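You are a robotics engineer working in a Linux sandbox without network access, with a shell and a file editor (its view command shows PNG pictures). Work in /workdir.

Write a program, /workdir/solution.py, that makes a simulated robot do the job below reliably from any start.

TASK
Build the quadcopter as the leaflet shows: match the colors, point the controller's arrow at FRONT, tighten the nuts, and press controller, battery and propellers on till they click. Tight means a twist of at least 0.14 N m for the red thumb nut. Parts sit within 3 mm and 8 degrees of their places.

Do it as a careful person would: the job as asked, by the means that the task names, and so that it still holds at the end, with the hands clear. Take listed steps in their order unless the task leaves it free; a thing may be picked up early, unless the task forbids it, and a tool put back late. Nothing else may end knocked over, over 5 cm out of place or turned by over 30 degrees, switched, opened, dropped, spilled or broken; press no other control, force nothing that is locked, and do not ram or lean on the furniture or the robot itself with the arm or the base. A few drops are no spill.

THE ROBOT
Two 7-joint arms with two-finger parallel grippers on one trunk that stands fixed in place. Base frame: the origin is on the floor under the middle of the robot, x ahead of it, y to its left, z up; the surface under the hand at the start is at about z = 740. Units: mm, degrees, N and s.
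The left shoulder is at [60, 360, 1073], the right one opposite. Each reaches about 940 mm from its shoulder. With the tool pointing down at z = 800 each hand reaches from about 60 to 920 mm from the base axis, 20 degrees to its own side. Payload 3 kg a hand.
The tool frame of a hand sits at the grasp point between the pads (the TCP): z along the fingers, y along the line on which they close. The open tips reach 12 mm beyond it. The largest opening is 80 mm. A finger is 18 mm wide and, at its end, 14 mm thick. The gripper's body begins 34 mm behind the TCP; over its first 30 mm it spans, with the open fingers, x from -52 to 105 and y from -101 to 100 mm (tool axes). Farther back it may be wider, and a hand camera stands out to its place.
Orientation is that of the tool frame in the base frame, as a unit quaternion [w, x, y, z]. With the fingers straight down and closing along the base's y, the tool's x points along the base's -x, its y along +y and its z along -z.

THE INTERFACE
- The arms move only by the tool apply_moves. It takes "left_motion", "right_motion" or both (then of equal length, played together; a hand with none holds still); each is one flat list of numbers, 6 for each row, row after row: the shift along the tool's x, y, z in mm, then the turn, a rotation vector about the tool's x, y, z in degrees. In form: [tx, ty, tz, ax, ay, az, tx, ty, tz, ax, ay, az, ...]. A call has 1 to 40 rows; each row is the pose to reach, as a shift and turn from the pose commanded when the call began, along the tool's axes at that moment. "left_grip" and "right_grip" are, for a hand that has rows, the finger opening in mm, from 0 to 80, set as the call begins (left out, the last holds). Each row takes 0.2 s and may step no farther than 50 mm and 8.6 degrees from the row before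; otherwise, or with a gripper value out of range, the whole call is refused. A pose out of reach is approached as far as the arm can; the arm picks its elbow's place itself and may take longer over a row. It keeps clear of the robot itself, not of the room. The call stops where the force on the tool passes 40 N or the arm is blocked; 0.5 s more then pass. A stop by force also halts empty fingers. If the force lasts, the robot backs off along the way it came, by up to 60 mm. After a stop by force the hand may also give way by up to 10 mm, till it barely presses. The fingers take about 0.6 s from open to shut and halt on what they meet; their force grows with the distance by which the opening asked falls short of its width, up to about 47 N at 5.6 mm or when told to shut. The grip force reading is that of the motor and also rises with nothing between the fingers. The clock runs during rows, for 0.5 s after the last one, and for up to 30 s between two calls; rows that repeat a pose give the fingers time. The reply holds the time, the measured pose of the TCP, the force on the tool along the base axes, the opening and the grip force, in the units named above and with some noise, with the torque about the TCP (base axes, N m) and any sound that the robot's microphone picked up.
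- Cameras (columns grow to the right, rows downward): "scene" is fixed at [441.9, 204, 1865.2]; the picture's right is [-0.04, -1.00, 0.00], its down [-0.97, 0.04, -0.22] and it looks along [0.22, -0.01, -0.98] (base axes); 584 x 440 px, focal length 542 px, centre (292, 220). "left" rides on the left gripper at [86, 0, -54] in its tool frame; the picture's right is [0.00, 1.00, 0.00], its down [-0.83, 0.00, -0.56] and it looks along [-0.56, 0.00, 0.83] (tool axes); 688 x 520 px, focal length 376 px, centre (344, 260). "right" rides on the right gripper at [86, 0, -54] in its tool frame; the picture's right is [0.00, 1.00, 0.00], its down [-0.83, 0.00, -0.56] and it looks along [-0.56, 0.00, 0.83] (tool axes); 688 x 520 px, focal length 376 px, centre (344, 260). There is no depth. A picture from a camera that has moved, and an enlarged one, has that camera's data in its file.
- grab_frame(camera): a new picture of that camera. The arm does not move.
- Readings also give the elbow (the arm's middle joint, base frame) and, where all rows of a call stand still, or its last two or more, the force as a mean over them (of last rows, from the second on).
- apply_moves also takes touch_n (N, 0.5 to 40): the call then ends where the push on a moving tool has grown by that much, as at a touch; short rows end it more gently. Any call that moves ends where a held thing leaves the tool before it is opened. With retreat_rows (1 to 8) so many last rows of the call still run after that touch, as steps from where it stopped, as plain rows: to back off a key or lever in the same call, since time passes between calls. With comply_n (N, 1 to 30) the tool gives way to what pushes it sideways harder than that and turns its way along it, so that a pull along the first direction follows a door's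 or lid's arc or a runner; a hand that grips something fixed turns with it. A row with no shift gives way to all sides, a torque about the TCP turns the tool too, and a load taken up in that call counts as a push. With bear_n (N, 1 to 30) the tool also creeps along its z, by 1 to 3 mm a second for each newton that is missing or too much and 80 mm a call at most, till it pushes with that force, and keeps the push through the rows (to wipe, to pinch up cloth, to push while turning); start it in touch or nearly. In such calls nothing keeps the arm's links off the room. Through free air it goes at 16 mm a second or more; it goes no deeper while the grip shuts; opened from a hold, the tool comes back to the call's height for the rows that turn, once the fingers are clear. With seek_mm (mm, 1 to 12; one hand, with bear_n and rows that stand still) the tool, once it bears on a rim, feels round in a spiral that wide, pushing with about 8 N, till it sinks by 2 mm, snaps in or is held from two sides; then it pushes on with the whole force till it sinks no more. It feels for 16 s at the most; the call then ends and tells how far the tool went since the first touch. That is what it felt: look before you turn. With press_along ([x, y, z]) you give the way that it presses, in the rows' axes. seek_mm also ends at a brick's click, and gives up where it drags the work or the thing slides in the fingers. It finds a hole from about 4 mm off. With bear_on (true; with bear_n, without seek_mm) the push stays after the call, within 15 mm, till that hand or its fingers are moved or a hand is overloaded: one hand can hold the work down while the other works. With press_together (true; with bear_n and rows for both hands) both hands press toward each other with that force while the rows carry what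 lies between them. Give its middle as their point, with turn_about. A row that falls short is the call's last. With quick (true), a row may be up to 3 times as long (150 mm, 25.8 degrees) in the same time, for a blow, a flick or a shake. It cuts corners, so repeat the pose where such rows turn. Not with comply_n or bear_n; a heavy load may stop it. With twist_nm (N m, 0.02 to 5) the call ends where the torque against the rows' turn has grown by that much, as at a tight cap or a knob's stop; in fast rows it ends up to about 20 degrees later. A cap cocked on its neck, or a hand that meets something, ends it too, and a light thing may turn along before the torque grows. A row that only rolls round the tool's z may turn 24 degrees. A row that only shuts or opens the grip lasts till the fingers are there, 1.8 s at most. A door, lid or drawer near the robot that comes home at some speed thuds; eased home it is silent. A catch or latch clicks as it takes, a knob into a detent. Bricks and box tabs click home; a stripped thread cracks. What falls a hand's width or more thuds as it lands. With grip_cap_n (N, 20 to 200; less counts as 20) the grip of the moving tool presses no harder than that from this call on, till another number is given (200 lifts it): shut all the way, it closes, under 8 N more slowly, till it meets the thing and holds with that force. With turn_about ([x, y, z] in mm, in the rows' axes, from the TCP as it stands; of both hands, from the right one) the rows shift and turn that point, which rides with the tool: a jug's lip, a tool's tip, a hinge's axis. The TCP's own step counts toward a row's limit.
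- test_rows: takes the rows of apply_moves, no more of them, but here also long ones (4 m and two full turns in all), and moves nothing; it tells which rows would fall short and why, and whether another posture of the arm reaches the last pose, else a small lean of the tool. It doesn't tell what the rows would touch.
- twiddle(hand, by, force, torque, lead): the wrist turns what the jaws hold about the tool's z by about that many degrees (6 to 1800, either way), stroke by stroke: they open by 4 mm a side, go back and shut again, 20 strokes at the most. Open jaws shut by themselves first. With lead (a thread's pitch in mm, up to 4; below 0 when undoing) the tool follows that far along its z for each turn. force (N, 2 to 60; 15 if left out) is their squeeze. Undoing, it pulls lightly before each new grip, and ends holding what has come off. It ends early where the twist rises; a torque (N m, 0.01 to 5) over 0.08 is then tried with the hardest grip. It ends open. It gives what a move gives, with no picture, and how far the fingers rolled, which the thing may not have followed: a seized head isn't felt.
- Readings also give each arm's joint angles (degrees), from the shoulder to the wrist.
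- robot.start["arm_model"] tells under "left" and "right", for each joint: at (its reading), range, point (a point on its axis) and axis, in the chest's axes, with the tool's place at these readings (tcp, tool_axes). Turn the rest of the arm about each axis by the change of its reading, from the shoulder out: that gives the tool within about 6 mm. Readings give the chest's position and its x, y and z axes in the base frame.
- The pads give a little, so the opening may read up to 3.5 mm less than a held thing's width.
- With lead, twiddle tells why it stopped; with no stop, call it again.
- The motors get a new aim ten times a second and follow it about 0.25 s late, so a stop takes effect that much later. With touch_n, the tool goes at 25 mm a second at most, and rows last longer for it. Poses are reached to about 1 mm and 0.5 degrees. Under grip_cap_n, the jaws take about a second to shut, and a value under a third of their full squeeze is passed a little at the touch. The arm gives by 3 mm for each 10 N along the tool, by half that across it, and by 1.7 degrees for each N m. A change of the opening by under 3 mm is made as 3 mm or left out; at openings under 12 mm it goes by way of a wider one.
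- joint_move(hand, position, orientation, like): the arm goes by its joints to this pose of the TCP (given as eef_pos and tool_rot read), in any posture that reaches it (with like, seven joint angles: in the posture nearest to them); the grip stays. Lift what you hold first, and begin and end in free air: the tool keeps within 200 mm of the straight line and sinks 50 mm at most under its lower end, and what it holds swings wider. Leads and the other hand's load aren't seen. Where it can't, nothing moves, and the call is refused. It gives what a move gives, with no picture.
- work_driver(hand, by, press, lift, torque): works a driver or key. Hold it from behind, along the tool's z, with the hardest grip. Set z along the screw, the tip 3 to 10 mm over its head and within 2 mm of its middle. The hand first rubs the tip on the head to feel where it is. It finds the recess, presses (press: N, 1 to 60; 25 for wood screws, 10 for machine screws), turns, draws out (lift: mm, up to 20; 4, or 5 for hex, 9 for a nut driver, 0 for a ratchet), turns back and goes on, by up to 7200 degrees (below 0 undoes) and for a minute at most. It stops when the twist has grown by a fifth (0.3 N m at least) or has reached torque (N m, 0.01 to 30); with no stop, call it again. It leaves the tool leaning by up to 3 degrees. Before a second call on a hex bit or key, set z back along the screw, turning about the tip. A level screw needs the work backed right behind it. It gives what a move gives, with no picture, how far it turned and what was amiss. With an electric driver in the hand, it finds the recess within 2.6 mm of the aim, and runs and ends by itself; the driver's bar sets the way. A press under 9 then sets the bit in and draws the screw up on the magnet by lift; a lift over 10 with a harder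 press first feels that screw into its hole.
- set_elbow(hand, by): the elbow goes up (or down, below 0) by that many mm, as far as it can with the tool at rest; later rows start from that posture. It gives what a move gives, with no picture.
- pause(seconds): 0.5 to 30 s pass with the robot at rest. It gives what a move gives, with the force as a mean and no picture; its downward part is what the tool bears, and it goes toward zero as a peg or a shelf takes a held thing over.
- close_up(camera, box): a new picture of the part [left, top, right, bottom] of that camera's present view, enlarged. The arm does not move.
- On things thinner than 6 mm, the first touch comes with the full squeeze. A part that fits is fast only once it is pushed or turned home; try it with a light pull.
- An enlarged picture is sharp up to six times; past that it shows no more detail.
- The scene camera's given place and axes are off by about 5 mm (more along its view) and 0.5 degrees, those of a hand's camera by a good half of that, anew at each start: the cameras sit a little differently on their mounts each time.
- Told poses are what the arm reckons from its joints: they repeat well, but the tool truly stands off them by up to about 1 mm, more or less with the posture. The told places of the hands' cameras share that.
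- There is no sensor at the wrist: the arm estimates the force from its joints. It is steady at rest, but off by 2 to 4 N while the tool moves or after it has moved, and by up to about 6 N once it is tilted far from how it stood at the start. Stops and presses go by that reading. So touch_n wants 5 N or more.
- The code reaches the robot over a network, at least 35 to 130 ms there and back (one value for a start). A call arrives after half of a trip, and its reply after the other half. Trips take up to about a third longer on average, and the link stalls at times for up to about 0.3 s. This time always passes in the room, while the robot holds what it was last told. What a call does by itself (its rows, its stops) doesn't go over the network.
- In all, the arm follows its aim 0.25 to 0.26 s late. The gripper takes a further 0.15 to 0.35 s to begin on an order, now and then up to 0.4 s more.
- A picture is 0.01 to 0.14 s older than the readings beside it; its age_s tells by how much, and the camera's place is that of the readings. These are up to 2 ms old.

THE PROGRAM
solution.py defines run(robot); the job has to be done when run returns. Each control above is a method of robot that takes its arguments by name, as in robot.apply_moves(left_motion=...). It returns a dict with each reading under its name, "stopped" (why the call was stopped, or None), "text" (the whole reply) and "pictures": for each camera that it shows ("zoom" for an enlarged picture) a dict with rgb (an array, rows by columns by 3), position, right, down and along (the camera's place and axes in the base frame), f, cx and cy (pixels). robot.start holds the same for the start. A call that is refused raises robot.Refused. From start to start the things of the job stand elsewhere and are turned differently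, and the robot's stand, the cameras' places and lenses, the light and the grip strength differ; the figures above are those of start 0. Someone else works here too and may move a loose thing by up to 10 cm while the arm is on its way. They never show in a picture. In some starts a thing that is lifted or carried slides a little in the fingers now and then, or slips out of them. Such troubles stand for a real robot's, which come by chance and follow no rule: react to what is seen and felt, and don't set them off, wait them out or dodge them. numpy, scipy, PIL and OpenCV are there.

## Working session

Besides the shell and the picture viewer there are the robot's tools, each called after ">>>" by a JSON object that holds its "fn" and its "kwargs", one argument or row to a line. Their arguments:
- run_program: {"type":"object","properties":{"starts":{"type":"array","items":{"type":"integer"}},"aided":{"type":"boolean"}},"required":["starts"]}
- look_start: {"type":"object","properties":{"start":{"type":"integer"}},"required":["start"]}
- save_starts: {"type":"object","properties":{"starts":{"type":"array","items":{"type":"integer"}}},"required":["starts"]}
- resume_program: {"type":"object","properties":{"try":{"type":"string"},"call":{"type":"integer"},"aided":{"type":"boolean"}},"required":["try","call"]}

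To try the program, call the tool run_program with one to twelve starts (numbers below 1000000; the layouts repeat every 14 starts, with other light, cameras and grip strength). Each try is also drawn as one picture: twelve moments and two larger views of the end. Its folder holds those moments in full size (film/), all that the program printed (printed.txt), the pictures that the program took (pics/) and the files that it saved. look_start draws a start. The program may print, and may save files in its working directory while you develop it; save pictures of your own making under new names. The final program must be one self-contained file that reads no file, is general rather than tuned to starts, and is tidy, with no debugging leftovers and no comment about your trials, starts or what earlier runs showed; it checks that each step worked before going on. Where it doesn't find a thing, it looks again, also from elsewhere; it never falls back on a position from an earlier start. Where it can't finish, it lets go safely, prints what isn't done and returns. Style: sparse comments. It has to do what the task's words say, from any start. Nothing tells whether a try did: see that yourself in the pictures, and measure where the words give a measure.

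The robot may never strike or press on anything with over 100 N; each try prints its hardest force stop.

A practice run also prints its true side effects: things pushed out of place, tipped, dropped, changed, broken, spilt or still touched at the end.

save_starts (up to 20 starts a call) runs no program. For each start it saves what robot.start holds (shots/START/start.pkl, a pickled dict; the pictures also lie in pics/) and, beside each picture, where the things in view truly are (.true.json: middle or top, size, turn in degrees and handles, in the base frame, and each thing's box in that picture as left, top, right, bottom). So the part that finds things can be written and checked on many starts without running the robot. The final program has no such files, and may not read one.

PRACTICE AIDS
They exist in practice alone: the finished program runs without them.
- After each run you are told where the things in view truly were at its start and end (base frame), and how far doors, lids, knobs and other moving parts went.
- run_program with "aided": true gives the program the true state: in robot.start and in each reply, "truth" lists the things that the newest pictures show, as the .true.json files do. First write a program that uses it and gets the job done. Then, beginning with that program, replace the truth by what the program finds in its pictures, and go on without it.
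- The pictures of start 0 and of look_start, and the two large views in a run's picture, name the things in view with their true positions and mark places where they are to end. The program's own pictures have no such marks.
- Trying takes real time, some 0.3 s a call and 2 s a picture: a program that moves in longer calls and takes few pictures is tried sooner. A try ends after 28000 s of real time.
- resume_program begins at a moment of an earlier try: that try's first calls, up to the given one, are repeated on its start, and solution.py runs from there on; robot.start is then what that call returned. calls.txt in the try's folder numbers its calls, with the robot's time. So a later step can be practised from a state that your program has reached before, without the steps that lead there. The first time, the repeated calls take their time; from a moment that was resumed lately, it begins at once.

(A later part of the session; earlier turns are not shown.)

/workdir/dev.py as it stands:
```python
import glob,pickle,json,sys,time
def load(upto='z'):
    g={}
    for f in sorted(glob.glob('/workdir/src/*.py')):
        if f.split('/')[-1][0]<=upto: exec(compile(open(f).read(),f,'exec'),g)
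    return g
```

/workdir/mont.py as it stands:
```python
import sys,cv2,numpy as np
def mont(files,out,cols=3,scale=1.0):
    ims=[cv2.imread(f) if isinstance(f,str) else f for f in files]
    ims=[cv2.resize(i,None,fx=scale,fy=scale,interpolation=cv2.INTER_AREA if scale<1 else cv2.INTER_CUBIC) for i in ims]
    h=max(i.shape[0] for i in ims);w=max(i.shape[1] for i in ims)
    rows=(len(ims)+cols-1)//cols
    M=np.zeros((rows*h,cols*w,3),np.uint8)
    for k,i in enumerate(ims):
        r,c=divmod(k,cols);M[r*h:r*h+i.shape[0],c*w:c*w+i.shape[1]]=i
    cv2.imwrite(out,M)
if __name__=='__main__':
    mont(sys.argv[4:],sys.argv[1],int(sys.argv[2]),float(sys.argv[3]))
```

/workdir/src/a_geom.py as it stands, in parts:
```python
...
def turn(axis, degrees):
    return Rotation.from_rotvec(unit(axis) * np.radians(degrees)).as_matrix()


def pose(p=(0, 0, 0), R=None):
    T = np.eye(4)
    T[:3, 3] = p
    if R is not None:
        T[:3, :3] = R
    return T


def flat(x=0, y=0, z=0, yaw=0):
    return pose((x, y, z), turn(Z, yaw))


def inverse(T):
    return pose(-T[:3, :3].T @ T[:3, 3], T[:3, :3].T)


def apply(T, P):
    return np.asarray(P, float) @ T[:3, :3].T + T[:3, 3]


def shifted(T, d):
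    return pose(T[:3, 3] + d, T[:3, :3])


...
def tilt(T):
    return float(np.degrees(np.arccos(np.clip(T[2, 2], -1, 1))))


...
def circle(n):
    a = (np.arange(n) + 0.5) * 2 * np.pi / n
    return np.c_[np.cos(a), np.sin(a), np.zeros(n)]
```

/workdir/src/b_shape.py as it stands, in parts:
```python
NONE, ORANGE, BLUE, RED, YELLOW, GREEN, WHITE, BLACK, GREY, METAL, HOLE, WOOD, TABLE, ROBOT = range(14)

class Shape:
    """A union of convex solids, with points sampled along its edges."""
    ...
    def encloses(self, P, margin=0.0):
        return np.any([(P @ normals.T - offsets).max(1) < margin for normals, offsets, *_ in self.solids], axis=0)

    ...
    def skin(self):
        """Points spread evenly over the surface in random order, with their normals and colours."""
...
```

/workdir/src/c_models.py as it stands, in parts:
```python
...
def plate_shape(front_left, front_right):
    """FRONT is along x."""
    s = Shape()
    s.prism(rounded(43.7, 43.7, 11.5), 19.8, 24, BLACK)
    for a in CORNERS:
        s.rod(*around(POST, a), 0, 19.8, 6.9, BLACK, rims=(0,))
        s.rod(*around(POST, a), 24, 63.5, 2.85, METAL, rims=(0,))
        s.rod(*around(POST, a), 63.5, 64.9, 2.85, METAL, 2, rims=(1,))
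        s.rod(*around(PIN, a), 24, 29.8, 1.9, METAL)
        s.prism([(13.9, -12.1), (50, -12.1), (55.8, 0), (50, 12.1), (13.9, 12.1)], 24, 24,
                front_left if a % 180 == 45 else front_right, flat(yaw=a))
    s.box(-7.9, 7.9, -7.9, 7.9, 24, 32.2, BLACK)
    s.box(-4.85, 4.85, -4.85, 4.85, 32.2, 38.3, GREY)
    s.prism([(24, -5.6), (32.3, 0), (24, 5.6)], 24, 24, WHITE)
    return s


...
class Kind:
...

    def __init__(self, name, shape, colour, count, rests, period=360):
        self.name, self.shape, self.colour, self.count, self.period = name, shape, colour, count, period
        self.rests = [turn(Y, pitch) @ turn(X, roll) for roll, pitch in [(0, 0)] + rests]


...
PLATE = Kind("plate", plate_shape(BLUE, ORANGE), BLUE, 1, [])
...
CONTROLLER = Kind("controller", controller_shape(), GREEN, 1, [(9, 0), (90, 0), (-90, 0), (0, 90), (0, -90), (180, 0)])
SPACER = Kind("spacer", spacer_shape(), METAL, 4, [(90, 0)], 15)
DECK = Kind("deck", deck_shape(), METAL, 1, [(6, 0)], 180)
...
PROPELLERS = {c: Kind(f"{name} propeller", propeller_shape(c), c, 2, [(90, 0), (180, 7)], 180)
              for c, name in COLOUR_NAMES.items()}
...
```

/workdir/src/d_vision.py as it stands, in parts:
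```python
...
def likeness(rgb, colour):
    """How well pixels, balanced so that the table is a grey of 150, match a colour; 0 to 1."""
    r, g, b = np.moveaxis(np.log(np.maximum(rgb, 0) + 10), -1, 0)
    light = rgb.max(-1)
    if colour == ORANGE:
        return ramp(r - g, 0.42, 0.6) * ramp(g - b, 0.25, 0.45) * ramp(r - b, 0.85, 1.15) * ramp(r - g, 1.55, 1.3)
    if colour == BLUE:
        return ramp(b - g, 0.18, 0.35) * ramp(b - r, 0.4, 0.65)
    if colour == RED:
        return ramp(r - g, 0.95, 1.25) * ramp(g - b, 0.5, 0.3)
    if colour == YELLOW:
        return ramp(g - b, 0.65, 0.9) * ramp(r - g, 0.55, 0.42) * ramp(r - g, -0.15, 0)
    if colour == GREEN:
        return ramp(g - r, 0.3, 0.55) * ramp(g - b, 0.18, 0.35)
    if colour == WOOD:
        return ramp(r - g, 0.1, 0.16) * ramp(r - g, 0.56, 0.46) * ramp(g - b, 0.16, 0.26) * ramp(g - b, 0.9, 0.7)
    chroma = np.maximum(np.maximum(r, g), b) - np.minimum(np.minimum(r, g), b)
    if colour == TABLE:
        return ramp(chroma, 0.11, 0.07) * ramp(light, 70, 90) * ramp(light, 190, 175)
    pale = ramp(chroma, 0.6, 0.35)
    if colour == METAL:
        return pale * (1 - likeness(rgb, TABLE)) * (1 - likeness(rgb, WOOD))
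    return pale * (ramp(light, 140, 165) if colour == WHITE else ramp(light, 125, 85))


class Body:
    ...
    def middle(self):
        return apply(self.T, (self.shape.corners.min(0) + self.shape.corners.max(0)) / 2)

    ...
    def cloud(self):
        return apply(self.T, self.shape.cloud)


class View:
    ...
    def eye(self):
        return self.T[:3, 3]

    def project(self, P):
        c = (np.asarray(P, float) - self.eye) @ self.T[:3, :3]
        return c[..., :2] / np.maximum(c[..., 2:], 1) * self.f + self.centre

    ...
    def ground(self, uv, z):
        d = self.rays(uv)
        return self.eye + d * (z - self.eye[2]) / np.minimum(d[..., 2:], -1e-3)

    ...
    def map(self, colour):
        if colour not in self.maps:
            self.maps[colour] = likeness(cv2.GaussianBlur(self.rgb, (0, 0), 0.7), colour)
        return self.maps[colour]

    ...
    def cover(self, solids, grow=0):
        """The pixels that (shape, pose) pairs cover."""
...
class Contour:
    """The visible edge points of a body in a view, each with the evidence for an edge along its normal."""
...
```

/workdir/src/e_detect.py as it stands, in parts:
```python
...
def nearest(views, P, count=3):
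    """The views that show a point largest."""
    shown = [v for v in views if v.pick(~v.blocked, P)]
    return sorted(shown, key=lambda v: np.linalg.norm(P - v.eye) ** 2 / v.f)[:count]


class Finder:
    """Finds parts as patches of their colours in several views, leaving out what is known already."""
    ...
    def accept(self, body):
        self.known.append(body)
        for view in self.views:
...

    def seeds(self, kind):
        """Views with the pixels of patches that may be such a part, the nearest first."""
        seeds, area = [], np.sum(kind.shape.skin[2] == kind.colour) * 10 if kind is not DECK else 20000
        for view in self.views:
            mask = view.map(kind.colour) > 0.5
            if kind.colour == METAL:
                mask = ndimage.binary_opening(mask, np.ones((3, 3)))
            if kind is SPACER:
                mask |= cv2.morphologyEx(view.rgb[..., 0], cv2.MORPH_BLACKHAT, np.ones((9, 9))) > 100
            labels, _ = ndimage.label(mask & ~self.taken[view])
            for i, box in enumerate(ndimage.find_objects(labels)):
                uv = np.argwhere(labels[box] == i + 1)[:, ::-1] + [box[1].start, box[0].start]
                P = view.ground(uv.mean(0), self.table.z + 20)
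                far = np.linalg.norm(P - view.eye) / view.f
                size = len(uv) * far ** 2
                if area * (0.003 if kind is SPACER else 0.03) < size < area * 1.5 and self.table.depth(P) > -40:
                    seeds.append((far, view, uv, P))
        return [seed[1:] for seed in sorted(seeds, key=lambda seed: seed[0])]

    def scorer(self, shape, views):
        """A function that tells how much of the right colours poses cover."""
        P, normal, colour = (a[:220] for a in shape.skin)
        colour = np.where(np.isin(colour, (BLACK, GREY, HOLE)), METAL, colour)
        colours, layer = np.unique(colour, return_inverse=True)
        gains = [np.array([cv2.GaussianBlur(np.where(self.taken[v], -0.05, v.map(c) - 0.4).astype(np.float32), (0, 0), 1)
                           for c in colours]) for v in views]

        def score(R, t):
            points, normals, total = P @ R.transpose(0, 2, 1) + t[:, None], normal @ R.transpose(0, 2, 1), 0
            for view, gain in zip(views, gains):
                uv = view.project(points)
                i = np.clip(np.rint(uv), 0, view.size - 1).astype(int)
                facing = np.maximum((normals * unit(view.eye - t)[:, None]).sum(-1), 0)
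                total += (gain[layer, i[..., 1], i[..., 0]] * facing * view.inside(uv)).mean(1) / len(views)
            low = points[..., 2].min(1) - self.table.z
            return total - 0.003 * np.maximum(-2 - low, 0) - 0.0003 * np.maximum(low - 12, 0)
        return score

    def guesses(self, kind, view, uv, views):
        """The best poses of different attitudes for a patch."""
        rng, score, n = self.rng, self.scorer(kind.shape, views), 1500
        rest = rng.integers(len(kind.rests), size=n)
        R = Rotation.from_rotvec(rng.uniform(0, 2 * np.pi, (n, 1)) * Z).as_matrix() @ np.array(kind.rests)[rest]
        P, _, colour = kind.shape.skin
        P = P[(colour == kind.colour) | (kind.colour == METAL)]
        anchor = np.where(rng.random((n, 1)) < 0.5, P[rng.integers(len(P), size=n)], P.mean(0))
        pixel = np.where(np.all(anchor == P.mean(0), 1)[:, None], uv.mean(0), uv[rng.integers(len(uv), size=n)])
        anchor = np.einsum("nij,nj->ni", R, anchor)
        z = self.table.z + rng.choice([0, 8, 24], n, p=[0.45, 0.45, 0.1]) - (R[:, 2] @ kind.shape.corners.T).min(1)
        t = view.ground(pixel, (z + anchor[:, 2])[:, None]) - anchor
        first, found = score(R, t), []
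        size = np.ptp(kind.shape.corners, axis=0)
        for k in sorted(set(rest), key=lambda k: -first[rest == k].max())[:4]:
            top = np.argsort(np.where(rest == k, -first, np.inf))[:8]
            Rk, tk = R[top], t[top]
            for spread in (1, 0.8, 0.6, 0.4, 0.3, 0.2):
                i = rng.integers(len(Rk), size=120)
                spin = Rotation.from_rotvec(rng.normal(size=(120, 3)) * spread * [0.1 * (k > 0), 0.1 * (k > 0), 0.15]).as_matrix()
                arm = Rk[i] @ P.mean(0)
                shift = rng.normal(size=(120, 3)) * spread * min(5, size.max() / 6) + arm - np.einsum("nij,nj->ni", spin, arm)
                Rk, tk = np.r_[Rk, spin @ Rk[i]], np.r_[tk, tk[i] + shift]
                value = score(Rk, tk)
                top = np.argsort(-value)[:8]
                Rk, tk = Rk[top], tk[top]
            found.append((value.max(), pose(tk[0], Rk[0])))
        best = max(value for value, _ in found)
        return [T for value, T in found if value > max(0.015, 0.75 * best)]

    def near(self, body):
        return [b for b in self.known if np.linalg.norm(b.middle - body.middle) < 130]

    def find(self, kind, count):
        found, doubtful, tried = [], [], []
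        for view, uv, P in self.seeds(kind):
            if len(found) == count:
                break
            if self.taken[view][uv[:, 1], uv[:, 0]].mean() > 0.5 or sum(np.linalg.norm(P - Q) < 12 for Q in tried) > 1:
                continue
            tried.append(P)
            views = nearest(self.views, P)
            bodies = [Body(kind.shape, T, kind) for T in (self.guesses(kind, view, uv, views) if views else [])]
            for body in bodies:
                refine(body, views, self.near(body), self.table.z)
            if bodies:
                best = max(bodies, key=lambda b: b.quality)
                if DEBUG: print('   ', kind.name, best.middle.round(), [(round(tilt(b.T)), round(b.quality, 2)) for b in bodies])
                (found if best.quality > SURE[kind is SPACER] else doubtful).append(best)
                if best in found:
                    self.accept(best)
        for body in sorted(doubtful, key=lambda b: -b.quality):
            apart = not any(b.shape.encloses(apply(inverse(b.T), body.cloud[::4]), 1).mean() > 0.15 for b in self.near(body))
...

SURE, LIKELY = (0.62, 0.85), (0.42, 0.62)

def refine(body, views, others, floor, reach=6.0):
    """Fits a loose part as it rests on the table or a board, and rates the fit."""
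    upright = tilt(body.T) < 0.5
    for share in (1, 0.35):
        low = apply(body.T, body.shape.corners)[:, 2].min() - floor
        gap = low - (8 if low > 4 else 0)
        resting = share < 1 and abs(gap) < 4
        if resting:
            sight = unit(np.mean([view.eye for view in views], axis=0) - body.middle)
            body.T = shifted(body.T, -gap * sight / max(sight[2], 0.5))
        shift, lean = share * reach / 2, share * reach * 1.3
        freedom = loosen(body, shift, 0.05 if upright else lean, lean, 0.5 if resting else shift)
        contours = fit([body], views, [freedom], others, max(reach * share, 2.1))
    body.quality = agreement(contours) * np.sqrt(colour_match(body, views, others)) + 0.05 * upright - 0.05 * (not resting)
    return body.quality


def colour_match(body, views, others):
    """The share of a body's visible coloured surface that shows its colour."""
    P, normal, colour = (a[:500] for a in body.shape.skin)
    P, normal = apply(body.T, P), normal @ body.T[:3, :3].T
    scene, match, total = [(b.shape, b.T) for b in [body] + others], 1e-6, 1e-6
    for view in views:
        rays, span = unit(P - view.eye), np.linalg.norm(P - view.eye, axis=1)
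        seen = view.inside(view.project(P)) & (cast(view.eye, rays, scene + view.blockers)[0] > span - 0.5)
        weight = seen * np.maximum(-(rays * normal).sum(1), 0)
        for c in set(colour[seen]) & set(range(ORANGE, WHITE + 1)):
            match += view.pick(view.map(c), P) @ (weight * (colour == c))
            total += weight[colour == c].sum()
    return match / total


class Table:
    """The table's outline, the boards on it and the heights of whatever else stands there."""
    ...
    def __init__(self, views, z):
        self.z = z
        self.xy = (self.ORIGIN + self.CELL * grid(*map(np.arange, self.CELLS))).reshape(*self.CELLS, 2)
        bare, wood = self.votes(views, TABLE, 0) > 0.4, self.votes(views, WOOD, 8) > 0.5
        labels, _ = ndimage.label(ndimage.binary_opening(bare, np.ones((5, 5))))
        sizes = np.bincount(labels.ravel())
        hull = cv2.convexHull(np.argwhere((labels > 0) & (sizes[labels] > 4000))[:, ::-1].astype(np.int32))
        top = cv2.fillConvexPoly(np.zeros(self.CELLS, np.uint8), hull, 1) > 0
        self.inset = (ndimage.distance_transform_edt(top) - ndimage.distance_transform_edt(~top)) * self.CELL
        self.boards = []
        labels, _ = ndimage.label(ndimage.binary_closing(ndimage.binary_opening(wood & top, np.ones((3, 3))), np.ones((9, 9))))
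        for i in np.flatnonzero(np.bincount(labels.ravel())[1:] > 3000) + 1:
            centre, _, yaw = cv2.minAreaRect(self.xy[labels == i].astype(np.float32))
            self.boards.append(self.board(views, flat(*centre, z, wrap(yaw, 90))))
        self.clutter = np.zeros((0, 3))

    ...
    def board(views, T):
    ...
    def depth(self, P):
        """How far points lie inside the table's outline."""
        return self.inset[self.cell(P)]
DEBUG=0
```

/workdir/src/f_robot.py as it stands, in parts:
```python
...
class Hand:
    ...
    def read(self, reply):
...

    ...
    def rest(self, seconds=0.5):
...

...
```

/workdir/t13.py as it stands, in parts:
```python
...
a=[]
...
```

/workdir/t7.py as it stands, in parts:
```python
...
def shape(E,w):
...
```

View /workdir/v/a.png

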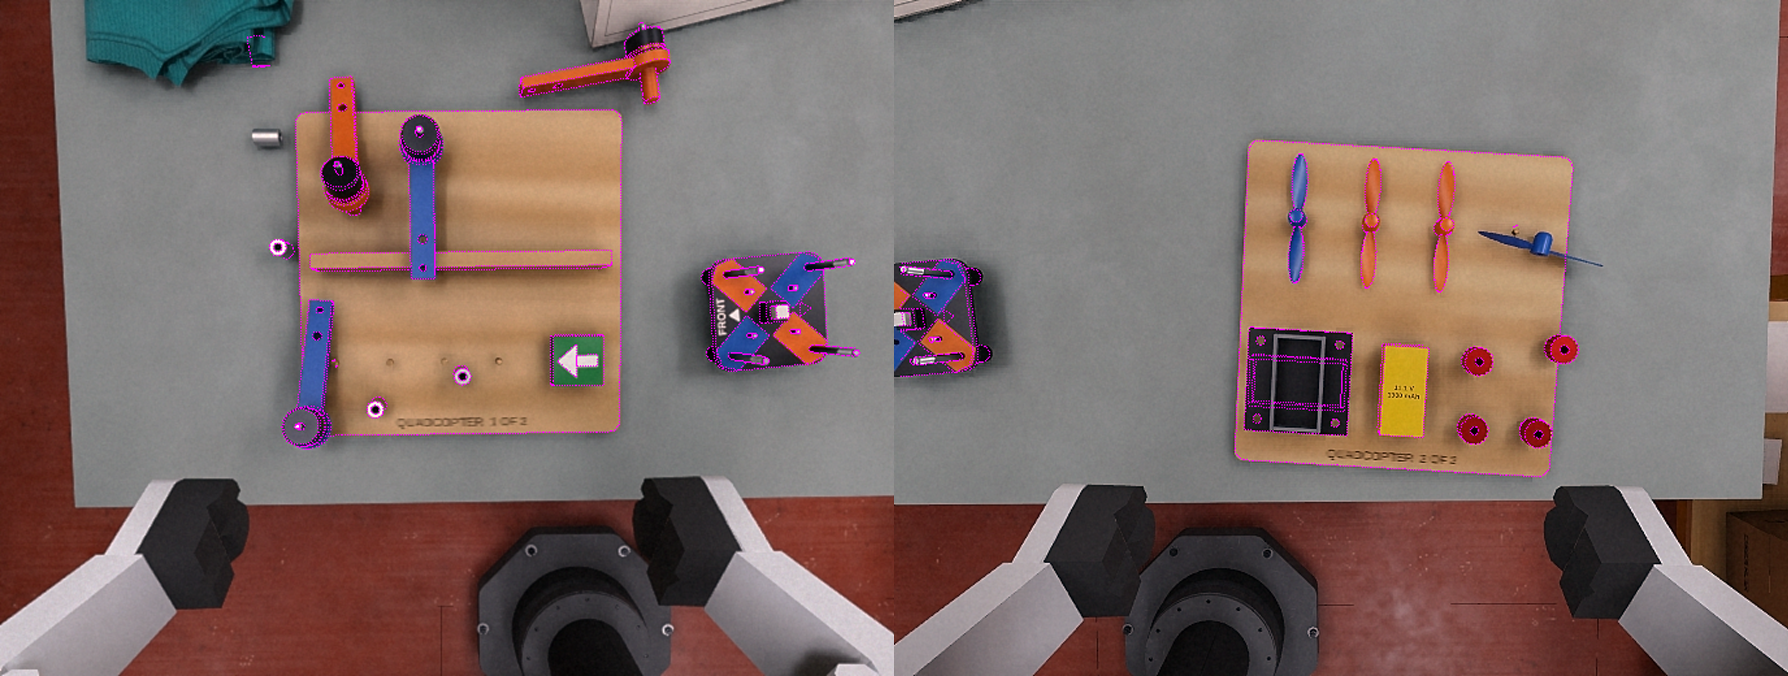

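```bash
cd /workdir && python3 - <<'E'
s=open('src/e_detect.py').read()
old=s[s.index("        first, found = score(R, t), []"):s.index("SURE, LIKELY")]
s=s.replace(old,'''        first, found = score(R, t), []
        stride = min(5, np.ptp(kind.shape.corners, axis=0).max() / 6)
        for _ in range(7):
            k = first.argmax()
            group = np.flatnonzero(alike(kind, R, R[k]) & (first > -1))
            if not len(group):
                break
            top = group[np.argsort(-first[group])[:8]]
            top, first[group] = top[(rest[top] == 0) == (rest[k] == 0)], -1
            Rk, tk, lean = R[top], t[top], 0.1 * (rest[k] > 0)
            for spread in (1, 0.8, 0.6, 0.4, 0.3, 0.2):
                i = rng.integers(len(Rk), size=100)
                spin = Rotation.from_rotvec(rng.normal(size=(100, 3)) * spread * [lean, lean, 0.15]).as_matrix()
                arm = Rk[i] @ P.mean(0)
                shift = rng.normal(size=(100, 3)) * spread * stride + arm - np.einsum("nij,nj->ni", spin, arm)
                Rk, tk = np.r_[Rk, spin @ Rk[i]], np.r_[tk, tk[i] + shift]
                value = score(Rk, tk)
                top = np.argsort(-value)[:8]
                Rk, tk = Rk[top], tk[top]
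            found.append((value.max(), pose(tk[0], Rk[0])))
        best = max(value for value, _ in found)
        if DEBUG: print('  ', kind.name, [(round(tilt(T)), round(float(v), 3)) for v, T in found])
        return [T for value, T in found if value > max(0.012, 0.7 * best) - 0.01 * (kind is SPACER)]

    def near(self, body):
        return [b for b in self.known if np.linalg.norm(b.middle - body.middle) < 130]

    def ignore_large_things(self):
        for view in self.views:
            odd = (view.map(TABLE) + view.map(WOOD) < 0.5) & ~self.taken[view]
            side = int(26 * view.f / (view.eye[2] - self.table.z))
            large = cv2.morphologyEx(odd.astype(np.uint8), cv2.MORPH_OPEN, np.ones((side, side)))
            self.taken[view] |= cv2.dilate(large, np.ones((side, side))) > 0

    def find(self, kind, count):
        if kind is SPACER:
            self.ignore_large_things()
        found, doubtful, tried = [], [], []
        for view, uv, P in self.seeds(kind):
            if len(found) == count:
                break
            if self.taken[view][uv[:, 1], uv[:, 0]].mean() > 0.5 or sum(np.linalg.norm(P - Q) < 12 for Q in tried) > 1:
                continue
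            tried.append(P)
            views = nearest(self.views, P)
            bodies = [Body(kind.shape, T, kind) for T in (self.guesses(kind, view, uv, views) if views else [])]
            if bodies:
                best = max(bodies, key=lambda b: refine(b, views, self.near(b), self.table.z))
                best = best_turn(best, views, self.near(best), self.table.z)
                if DEBUG: print('   ', kind.name, best.middle.round(), [(round(tilt(b.T)), round(float(b.quality), 2)) for b in bodies + [best]])
                (found if best.quality > SURE[kind is SPACER] else doubtful).append(best)
                if best in found:
                    self.accept(best)
        for body in sorted(doubtful, key=lambda b: -b.quality):
            apart = not any(b.shape.encloses(apply(inverse(b.T), body.cloud[::4]), 1).mean() > 0.15 for b in self.near(body))
            if len(found) < count and body.quality > LIKELY[kind is SPACER] and apart:
                found.append(body)
                self.accept(body)
        return found


def alike(kind, R, R0):
    """Whether orientations are much the same for this kind of part."""
    up, ahead = R[:, :, 2] @ R0[:, 2], R[:, :, 0] @ R0[:, 0]
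    up, ahead = np.abs(up) if kind is SPACER else up, np.abs(ahead) if kind.period == 180 else ahead
    return (up > 0.85) & ((ahead > 0.85) | (kind.period < 90))


def best_turn(body, views, others, floor):
    """Square parts look much alike after quarter turns: the turn that fits best."""
    choices = [(body.shape, a) for a in {CONTROLLER: (90, 180, 270), DECK: (90,), PLATE: (180,)}.get(body.kind, ())]
    if body.kind is PLATE:
        mirrored = plate_shape(*CORNER_COLOURS(body.shape)[1::-1])
        choices += [(mirrored, 90), (mirrored, 270)]
    twins = [Body(shape, body.T @ flat(yaw=a), body.kind) for shape, a in choices]
    for twin in twins:
        refine(twin, views, others, floor, 3)
    return max([body] + twins, key=lambda b: b.quality + 0.2 * colour_match(b, views, others, [WHITE]))


''')
s=s.replace("def colour_match(body, views, others):","def colour_match(body, views, others, colours=range(ORANGE, WHITE + 1)):")
s=s.replace("set(range(ORANGE, WHITE + 1)):","set(colours):")
s=s.replace("P, normal, colour = (a[:500] for a in body.shape.skin)","P, normal, colour = (a[np.isin(body.shape.skin[2], colours)][:400] for a in body.shape.skin)")
s=s.replace("        for c in set(colour[seen]) & set(colours):","        for c in set(colour[seen]):")
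s=s.replace('''            if kind is SPACER:
                mask |= cv2.morphologyEx(view.rgb[..., 0], cv2.MORPH_BLACKHAT, np.ones((9, 9))) > 100
''','')
s=s.replace("plate_shape(*CORNER_COLOURS(body.shape)[1::-1])","plate_shape(*body.shape.patches[::-1])")
open('src/e_detect.py','w').write(s)
s=open('src/c_models.py').read()
s=s.replace('''    """FRONT is along x."""
    s = Shape()
''','''    """FRONT is along x."""
    s = Shape()
    s.patches = front_left, front_right
''').replace("front_left if a % 180 == 45 else front_right, flat","s.patches[a // 90 % 2], flat")
open('src/c_models.py','w').write(s)
E
python3 t13.py 1 9 | grep -v " arm \[" | cut -c1-150 | tail -50
```

```text
   spacer [(85, -0.003), (101, -0.003), (92, -0.007), (0, -0.023), (111, -0.007)]
   spacer [(110, -0.0), (73, -0.003), (83, -0.001), (84, -0.002), (0, -0.021)]
   spacer [(87, -0.006), (88, -0.008), (87, -0.008), (75, -0.011), (81, -0.019), (0, -0.096)]
   spacer [(101, 0.06), (80, 0.024), (103, 0.059), (103, 0.066), (104, 0.073), (0, 0.035)]
    spacer [717.   3. 757.] [(101, 0.52), (103, 0.44), (103, 0.59), (107, 0.64), (107, 0.64)]
   spacer [(107, 0.069), (98, 0.022), (109, 0.083), (97, 0.056), (0, 0.024)]
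    spacer [719.   9. 749.] [(108, 0.52), (109, 0.5), (97, 0.49), (108, 0.52)]
   spacer [(98, 0.018), (78, 0.048), (93, 0.017), (93, 0.039), (0, 0.026), (97, 0.022)]
    spacer [913. 162. 756.] [(77, 0.46), (94, 0.43), (0, 0.25), (77, 0.46)]
   spacer [(100, 0.028), (96, 0.024), (90, 0.027), (103, 0.025), (0, 0.013)]
    spacer [942. 160. 750.] [(96, 0.56), (98, 0.53), (85, 0.58), (105, 0.39), (0, 0.62), (0, 0.62)]
   spacer [(94, 0.019), (95, 0.04), (95, 0.018), (0, 0.002), (95, 0.025)]
    spacer [905. 202. 749.] [(110, 0.72), (100, 0.5), (93, 0.24), (110, 0.72)]
   spacer [(85, -0.002), (85, -0.002), (99, -0.002), (85, -0.008), (103, -0.008), (0, -0.03)]
   spacer [(82, -0.002), (84, -0.002), (99, -0.002), (83, -0.008), (86, -0.007), (0, -0.03)]
   spacer [(81, -0.002), (82, -0.002), (102, -0.003), (0, -0.021), (83, -0.005), (101, -0.011)]
   spacer [(104, 0.045), (103, 0.039), (0, 0.057), (118, 0.056), (116, 0.054)]
    spacer [ 792. -408.  748.] [(104, 0.5), (101, 0.58), (0, 0.47), (113, 0.51), (111, 0.55), (101, 0.58)]
   spacer [(86, 0.004), (96, -0.012), (113, -0.006), (84, -0.003), (0, -0.066)]
    spacer [ 879. -244.  757.] [(74, 0.63), (74, 0.63)]
   spacer [(91, -0.002), (84, -0.003), (91, -0.002), (91, -0.001), (0, -0.021)]
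   spacer [(79, -0.002), (103, -0.002), (103, -0.002), (99, -0.004), (91, -0.009), (0, -0.021)]
   spacer [(109, 0.125), (102, 0.12), (0, 0.065), (115, 0.109), (104, 0.113), (107, 0.077)]
    spacer [977.  51. 750.] [(111, 0.61), (102, 0.46), (116, 0.69), (104, 0.51), (116, 0.69)]
   spacer [(75, -0.002), (106, -0.002), (81, -0.004), (102, -0.004), (0, -0.023)]
   spacer [(94, 0.009), (89, 0.005), (87, 0.002), (98, -0.011), (0, -0.061)]
    spacer [ 879. -247.  757.] [(74, 0.64), (74, 0.61), (72, 0.55), (74, 0.64)]
   spacer [(71, 0.001), (77, -0.002), (68, 0.004), (78, -0.005), (89, -0.007), (0, -0.025)]
    spacer [ 860. -257.  750.] [(68, 0.64), (68, 0.64)]
   spacer [(75, -0.002), (85, -0.005), (81, -0.006), (112, 0.003), (85, -0.006), (0, -0.026)]
    spacer [ 860. -261.  749.] [(106, 0.61), (106, 0.61)]
   spacer [(71, 0.023), (89, 0.02), (0, 0.007), (74, 0.02), (96, 0.015)]
    spacer [ 859. -648.  749.] [(71, 0.61), (86, 0.56), (0, 0.5), (70, 0.36), (97, 0.36), (71, 0.61)]
   spacer [(90, 0.005), (62, 0.003), (89, 0.007), (96, -0.01), (87, -0.007), (0, -0.025)]
    spacer [ 879. -247.  756.] [(75, 0.67), (72, 0.58), (73, 0.59), (75, 0.67)]
   spacer [(101, 0.062), (84, -0.003), (106, 0.062), (107, -0.003), (0, -0.02)]
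    spacer [886. 437. 748.] [(98, 0.59), (107, 0.52), (98, 0.59)]
   spacer [(113, 0.109), (104, 0.103), (105, 0.103), (114, 0.103), (0, 0.037), (60, 0.073)]
    spacer [ 622. -648.  750.] [(113, 0.58), (104, 0.47), (105, 0.47), (115, 0.46), (58, 0.39), (113, 0.58)]
   spacer [(104, 0.063), (0, 0.057), (101, 0.045), (111, 0.061), (103, 0.046), (108, 0.066)]
    spacer [872. 438. 748.] [(106, 0.47), (0, 0.57), (100, 0.72), (111, 0.46), (105, 0.56), (107, 0.46), (100, 0.72)]
   spacer [(91, 0.01), (81, -0.006), (85, 0.005), (93, -0.01), (0, -0.025)]
    spacer [ 877. -284.  757.] [(73, 0.59), (73, 0.55), (73, 0.59)]
   spacer [(74, 0.005), (83, 0.003), (84, 0.003), (108, 0.001), (0, -0.006)]
    spacer [946. 437. 749.] [(69, 0.74), (85, 0.5), (85, 0.47), (69, 0.74)]
   spacer [(104, 0.176), (99, 0.163), (106, 0.167), (0, 0.063), (107, 0.157), (116, 0.142)]
    spacer [1029. -231.  758.] [(104, 0.55), (99, 0.6), (106, 0.57), (108, 0.58), (116, 0.75), (116, 0.75)]
   spacer [(74, 0.005), (83, 0.003), (82, 0.003), (111, 0.003), (0, -0.005)]
    spacer [946. 437. 749.] [(70, 0.69), (80, 0.64), (84, 0.51), (112, 0.55), (70, 0.69)]
9 60 plate 0.77/2/0 | blue arm 0.76/2/0 0.53/3/145 | orange a 0.72/2/-0 0.73/1/-1 | controll 0.69/?2 | battery 0.86/?0 | nut 0.93/2/0 0.90/1/0 0.90/?0
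```

```bash
cd /workdir && python3 - <<'E'
s=open('src/e_detect.py').read()
old=s[s.index("    def seeds(self, kind):"):s.index("    def scorer(")]
s=s.replace(old,'''    def specks(self, view):
        """Small things that stand out from the table and the boards."""
        grey = np.clip(view.rgb[..., 1], 0, 255).astype(np.uint8)
        scale = view.f / (view.eye[2] - self.table.z)
        rims = view.cover(self.table.solids, 2) & ~ndimage.binary_erosion(view.cover(self.table.solids), iterations=3)
        contrast = cv2.absdiff(grey, cv2.medianBlur(grey, min(2 * int(16 * scale) + 1, 199)))
        odd = (view.map(TABLE) + view.map(WOOD) < 0.5) | (contrast > 35) & (view.map(WOOD) < 0.5)
        square = np.ones((int(4 * scale) + 1,) * 2)
        return ndimage.binary_opening(ndimage.binary_closing(odd & ~rims & ~self.taken[view], square), square)

    def seeds(self, kind):
        """Views with the pixels of patches that may be such a part, the nearest first."""
        area = np.sum(kind.shape.skin[2] == kind.colour) * 10
        least, most = {DECK: (1000, 20000), SPACER: (25, 800)}.get(kind, (0.03 * area, 1.5 * area))
        seeds = []
        for view in self.views:
            mask = self.specks(view) if kind is SPACER else view.map(kind.colour) > 0.5
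            if kind is DECK:
                mask = ndimage.binary_opening(mask, np.ones((3, 3)))
            labels, _ = ndimage.label(mask & ~self.taken[view])
            for i, box in enumerate(ndimage.find_objects(labels)):
                uv = np.argwhere(labels[box] == i + 1)[:, ::-1] + [box[1].start, box[0].start]
                P = view.ground(uv.mean(0), self.table.z + 15)
                far = np.linalg.norm(P - view.eye) / view.f
                metal = kind is not SPACER or (np.ptp(uv, axis=0).max() * far < 45
                                               and view.map(PALE)[uv[:, 1], uv[:, 0]].mean() > 0.6)
                if least < len(uv) * far ** 2 < most and metal and self.table.depth(P) > (0 if kind is SPACER else -40):
                    seeds.append((far, view, uv, P))
        return [seed[1:] for seed in sorted(seeds, key=lambda seed: seed[0])]

''')
old=s[s.index("    def ignore_large_things"):s.index("    def find(")]
s=s.replace(old,"")
s=s.replace('''        if kind is SPACER:
            self.ignore_large_things()
''','')
s=s.replace('''            group = np.flatnonzero(alike(kind, R, R[k]) & (first > -1))
''','''            group = np.flatnonzero(alike(kind, R, R[k]) & ((rest == 0) == (rest[k] == 0)) & (first > -1))
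''').replace('''            top, first[group] = top[(rest[top] == 0) == (rest[k] == 0)], -1
            Rk, tk, lean = R[top], t[top], 0.1 * (rest[k] > 0)
''','''            first[group] = -1
            Rk, tk, lean = R[top], t[top], np.radians(kind.wobble) * (rest[k] > 0)
''').replace("for _ in range(7):","for _ in range(8):")
s=s.replace("0.05 if upright else lean, lean,","0.05 if upright else lean * body.kind.wobble / 6, lean,")
s=s.replace("        self.clutter = np.zeros((0, 3))","        self.solids = [(board.shape, board.T) for board in self.boards]\n        self.clutter = np.zeros((0, 3))")
s=s.replace("max(0.012, 0.7 * best) - 0.01 * (kind is SPACER)]","max(0.012, 0.7 * best) or kind is SPACER]")
open('src/e_detect.py','w').write(s)
s=open('src/c_models.py').read()
s=s.replace("rests, period=360):","rests, period=360, wobble=6):").replace("        self.rests =","        self.wobble, self.rests = wobble,").replace("[(90, 0)], 15)","[(90, 0)], 15, 1)")
open('src/c_models.py','w').write(s)
s=open('src/b_shape.py').read()
s=s.replace("WOOD, TABLE, ROBOT = range(14)","WOOD, TABLE, PALE, ROBOT = range(15)")
open('src/b_shape.py','w').write(s)
s=open('src/d_vision.py').read()
s=s.replace("    if colour == METAL:\n","    if colour == PALE:\n        return pale\n    if colour == METAL:\n")
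open('src/d_vision.py','w').write(s)
E
python3 t13.py 1 9 | grep -v " arm \[" | grep -v "^   [a-z]" | cut -c1-250 | tail -40
```

```text
board [ 736.1 -336.7  738.4] 0.8308038401008819 0.35044906
board [764.9 286.3 739. ] 0.8301034915640659 0.9444069
    plate [732.  45. 771.] [(0, 0.76), (0, 0.77), (0, 0.75), (0, 0.77), (0, 0.75), (0, 0.77)]
    controller [695. 194. 754.] [(3, 0.59), (0, 0.77), (1, 0.51), (2, 0.7), (0, 0.57), (0, 0.55), (0, 0.77), (13, 0.51), (0, 0.77)]
    battery [ 674. -336.  759.] [(0, 0.86), (6, 0.72), (74, 0.65), (106, 0.67), (0, 0.85), (5, 0.72), (5, 0.72), (0, 0.85), (0, 0.86)]
    nut [ 705. -460.  758.] [(179, 0.66), (0, 0.93), (45, 0.35), (44, 0.4), (0, 0.93)]
    nut [ 696. -394.  758.] [(168, 0.56), (0, 0.89), (0, 0.89)]
    nut [ 639. -441.  758.] [(168, 0.6), (0, 0.9), (46, 0.41), (0, 0.9)]
    nut [ 643. -391.  758.] [(169, 0.54), (0, 0.92), (37, 0.54), (45, 0.56), (55, 0.52), (0, 0.92)]
    blue propeller [ 810. -254.  755.] [(0, 0.83), (179, 0.73), (0, 0.83)]
    blue propeller [ 777. -457.  756.] [(87, 0.32), (87, 0.32)]
    blue propeller [ 777. -458.  748.] [(88, 0.33), (88, 0.33)]
    blue propeller [ 777. -455.  755.] [(89, 0.4), (79, 0.21), (89, 0.4)]
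    orange propeller [ 806. -312.  755.] [(0, 0.77), (179, 0.67), (0, 0.77)]
    orange propeller [ 802. -370.  755.] [(0, 0.81), (178, 0.7), (0, 0.81)]
    deck [ 679. -253.  753.] [(0, 0.63), (0, 0.97), (1, 0.92), (0, 0.97), (0, 0.63), (1, 0.58), (1, 0.57), (6, 0.44), (0, 0.97)]
    spacer [ 788. -471.  746.] [(0, 0.52), (93, 0.47), (90, 0.63), (92, 0.5), (93, 0.49), (90, 0.63)]
    spacer [685. 286. 758.] [(0, 0.98), (93, 0.46), (94, 0.52), (91, 0.52), (92, 0.59), (0, 0.98)]
    spacer [726.  12. 747.] [(95, 0.6), (94, 0.65), (94, 0.55), (0, 0.51), (92, 0.51), (92, 0.5), (94, 0.65)]
    spacer [753.  14. 747.] [(94, 0.63), (92, 0.57), (91, 0.62), (0, 0.49), (94, 0.53), (91, 0.5), (94, 0.63)]
    spacer [660. 355. 758.] [(0, 1.01), (93, 0.53), (91, 0.5), (95, 0.62), (93, 0.57), (0, 1.01)]
    spacer [787. 429. 750.] [(0, 0.95), (94, 0.47), (93, 0.47), (93, 0.4), (92, 0.57), (93, 0.42), (0, 0.95)]
    spacer [886. 443. 747.] [(93, 0.61), (0, 0.56), (93, 0.54), (92, 0.55), (93, 0.47), (93, 0.61)]
    spacer [ 790. -469.  746.] [(0, 0.55), (90, 0.49), (91, 0.59), (93, 0.56), (90, 0.33), (90, 0.63), (90, 0.63)]
    spacer [925. 150. 746.] [(93, 0.41), (92, 0.4), (0, 0.36), (93, 0.4), (91, 0.45), (91, 0.45)]
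    spacer [873. 439. 747.] [(93, 0.66), (0, 0.55), (91, 0.52), (91, 0.53), (88, 0.66), (88, 0.66)]
    spacer [925. 151. 747.] [(92, 0.49), (93, 0.39), (92, 0.42), (0, 0.39), (92, 0.46), (92, 0.49)]
    spacer [924. 134. 747.] [(92, 0.39), (90, 0.38), (91, 0.41), (0, 0.44), (89, 0.45), (88, 0.46), (88, 0.46)]
    spacer [ 694. -217.  747.] [(86, 0.64), (88, 0.35), (90, 0.49), (91, 0.46), (0, 0.48), (86, 0.64)]
    spacer [ 741. -200.  746.] [(89, 0.49), (93, 0.41), (91, 0.45), (90, 0.39), (92, 0.34), (0, 0.39), (89, 0.49)]
    spacer [ 663. -211.  741.] [(90, 0.55), (91, 0.47), (89, 0.64), (88, 0.54), (0, 0.55), (89, 0.64)]
    spacer [ 778. -209.  746.] [(87, 0.44), (87, 0.41), (91, 0.66), (89, 0.41), (90, 0.37), (0, 0.48), (91, 0.66)]
    spacer [956. 117. 764.] [(0, 0.58), (88, 0.52), (91, 0.46), (92, 0.39), (92, 0.49), (0, 0.58)]
    spacer [ 818. -211.  746.] [(90, 0.41), (89, 0.49), (93, 0.47), (87, 0.48), (0, 0.46), (89, 0.49)]
    spacer [ 866. -225.  746.] [(88, 0.53), (92, 0.43), (88, 0.46), (89, 0.54), (0, 0.48), (89, 0.54)]
    spacer [906. 375. 746.] [(89, 0.39), (90, 0.4), (89, 0.38), (90, 0.39), (0, 0.34), (92, 0.37), (90, 0.4)]
    spacer [ 568. -628.  747.] [(93, 0.51), (91, 0.51), (89, 0.4), (87, 0.53), (90, 0.43), (0, 0.44), (87, 0.53)]
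    spacer [872. 439. 747.] [(0, 0.58), (92, 0.79), (93, 0.56), (90, 0.76), (92, 0.67), (91, 0.58), (92, 0.79)]
    spacer [1042. -225.  750.] [(91, 0.59), (91, 0.56), (92, 0.56), (0, 0.74), (90, 0.66), (90, 0.45), (0, 0.74)]
9 43 plate 0.77/2/0 | blue arm 0.70/2/1 0.72/1/0 | orange a 0.72/2/-0 0.74/2/0 | controll 0.77/?0 | battery 0.86/?0 | nut 0.93/2/0 0.89/1/0 0.90/?0 0.92/1/0 | blue pro 0.83/2/0 MISSING | orange p 0.77/2/0 0.81/2/0 | deck 0.97/1/0 | spacer 0.98/2/0 1.
```

```bash
cd /workdir && cat > t14.py <<'E'
import dev,sv,time,sys,pickle
g=dev.load();globals().update(g)
from mont import mont
def crop(v,P,bodies,r=70,k=5,img=None):
    s=v.f/np.linalg.norm(P-v.eye); c=np.rint(v.project(P)).astype(int); r=int(r*s); k=400/(2*r)
    im=sv.bgr(v.rgb*0.9) if img is None else img
    im=cv2.copyMakeBorder(im,300,300,300,300,0)[c[1]-r+300:c[1]+r+300,c[0]-r+300:c[0]+r+300]
    im=cv2.resize(im,(400,400),interpolation=cv2.INTER_CUBIC)
    for b in bodies:
        C=Contour(b,v,bodies,1)
        for u in C.uv if C.count else []: cv2.circle(im,tuple(np.rint((u-c+r+.5)*k).astype(int).tolist()),1,(255,0,255),-1)
    return im
if __name__=='__main__':
  a=[]
  for n,c,P in((9,BLUE,(777,-456,755)),(11,BLUE,(842,-385,755)),(7,ORANGE,(790,-409,755))):
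    V=sv.views(g,n,('survey','survey2')); tb=Table(V[::2],740.); P=np.array(P,float); vs=nearest(V,P,3)
    best=None
    for yaw in range(0,360,10):
        b=Body(PROPELLERS[c].shape,pose((0,0,0),turn(Z,yaw)@turn(X,90)),PROPELLERS[c]); b.T=shifted(b.T,P-b.middle)
        refine(b,vs,[],740.,10)
        if best is None or b.quality>best.quality: best=b
    refine(best,vs,[],740.,4)
    print(best.quality,best.middle,tilt(best.T),colour_match(best,vs,[]))
    a+=[crop(v,best.middle,[best],60) for v in vs]+[crop(vs[0],best.middle,[],60,img=sv.bgr(np.dstack([vs[0].map(c)*255]*3)))]
  V=sv.views(g,9); tb=Table(V,740.);F=Finder(V,tb,[]);P=np.array([876,438,746.])
  for v in V[1:3]: a+=[crop(v,P,[],40),crop(v,P,[],40,img=sv.bgr(np.dstack([F.specks(v)*255]*3)))]
  mont(a,'v/a.png',4,1)
E
python3 t14.py
```

```text
0.5685179956383959 [ 787.92734434 -447.40477361  754.86739631] 87.84055363319284 0.6075075999242847
0.6170138628412304 [ 839.92204586 -387.57037331  755.03527231] 87.32962359987309 0.6135484917517892
0.6172199729890382 [ 790.57163844 -409.52273528  754.73436106] 90.5172039478299 0.8160962844801902
```

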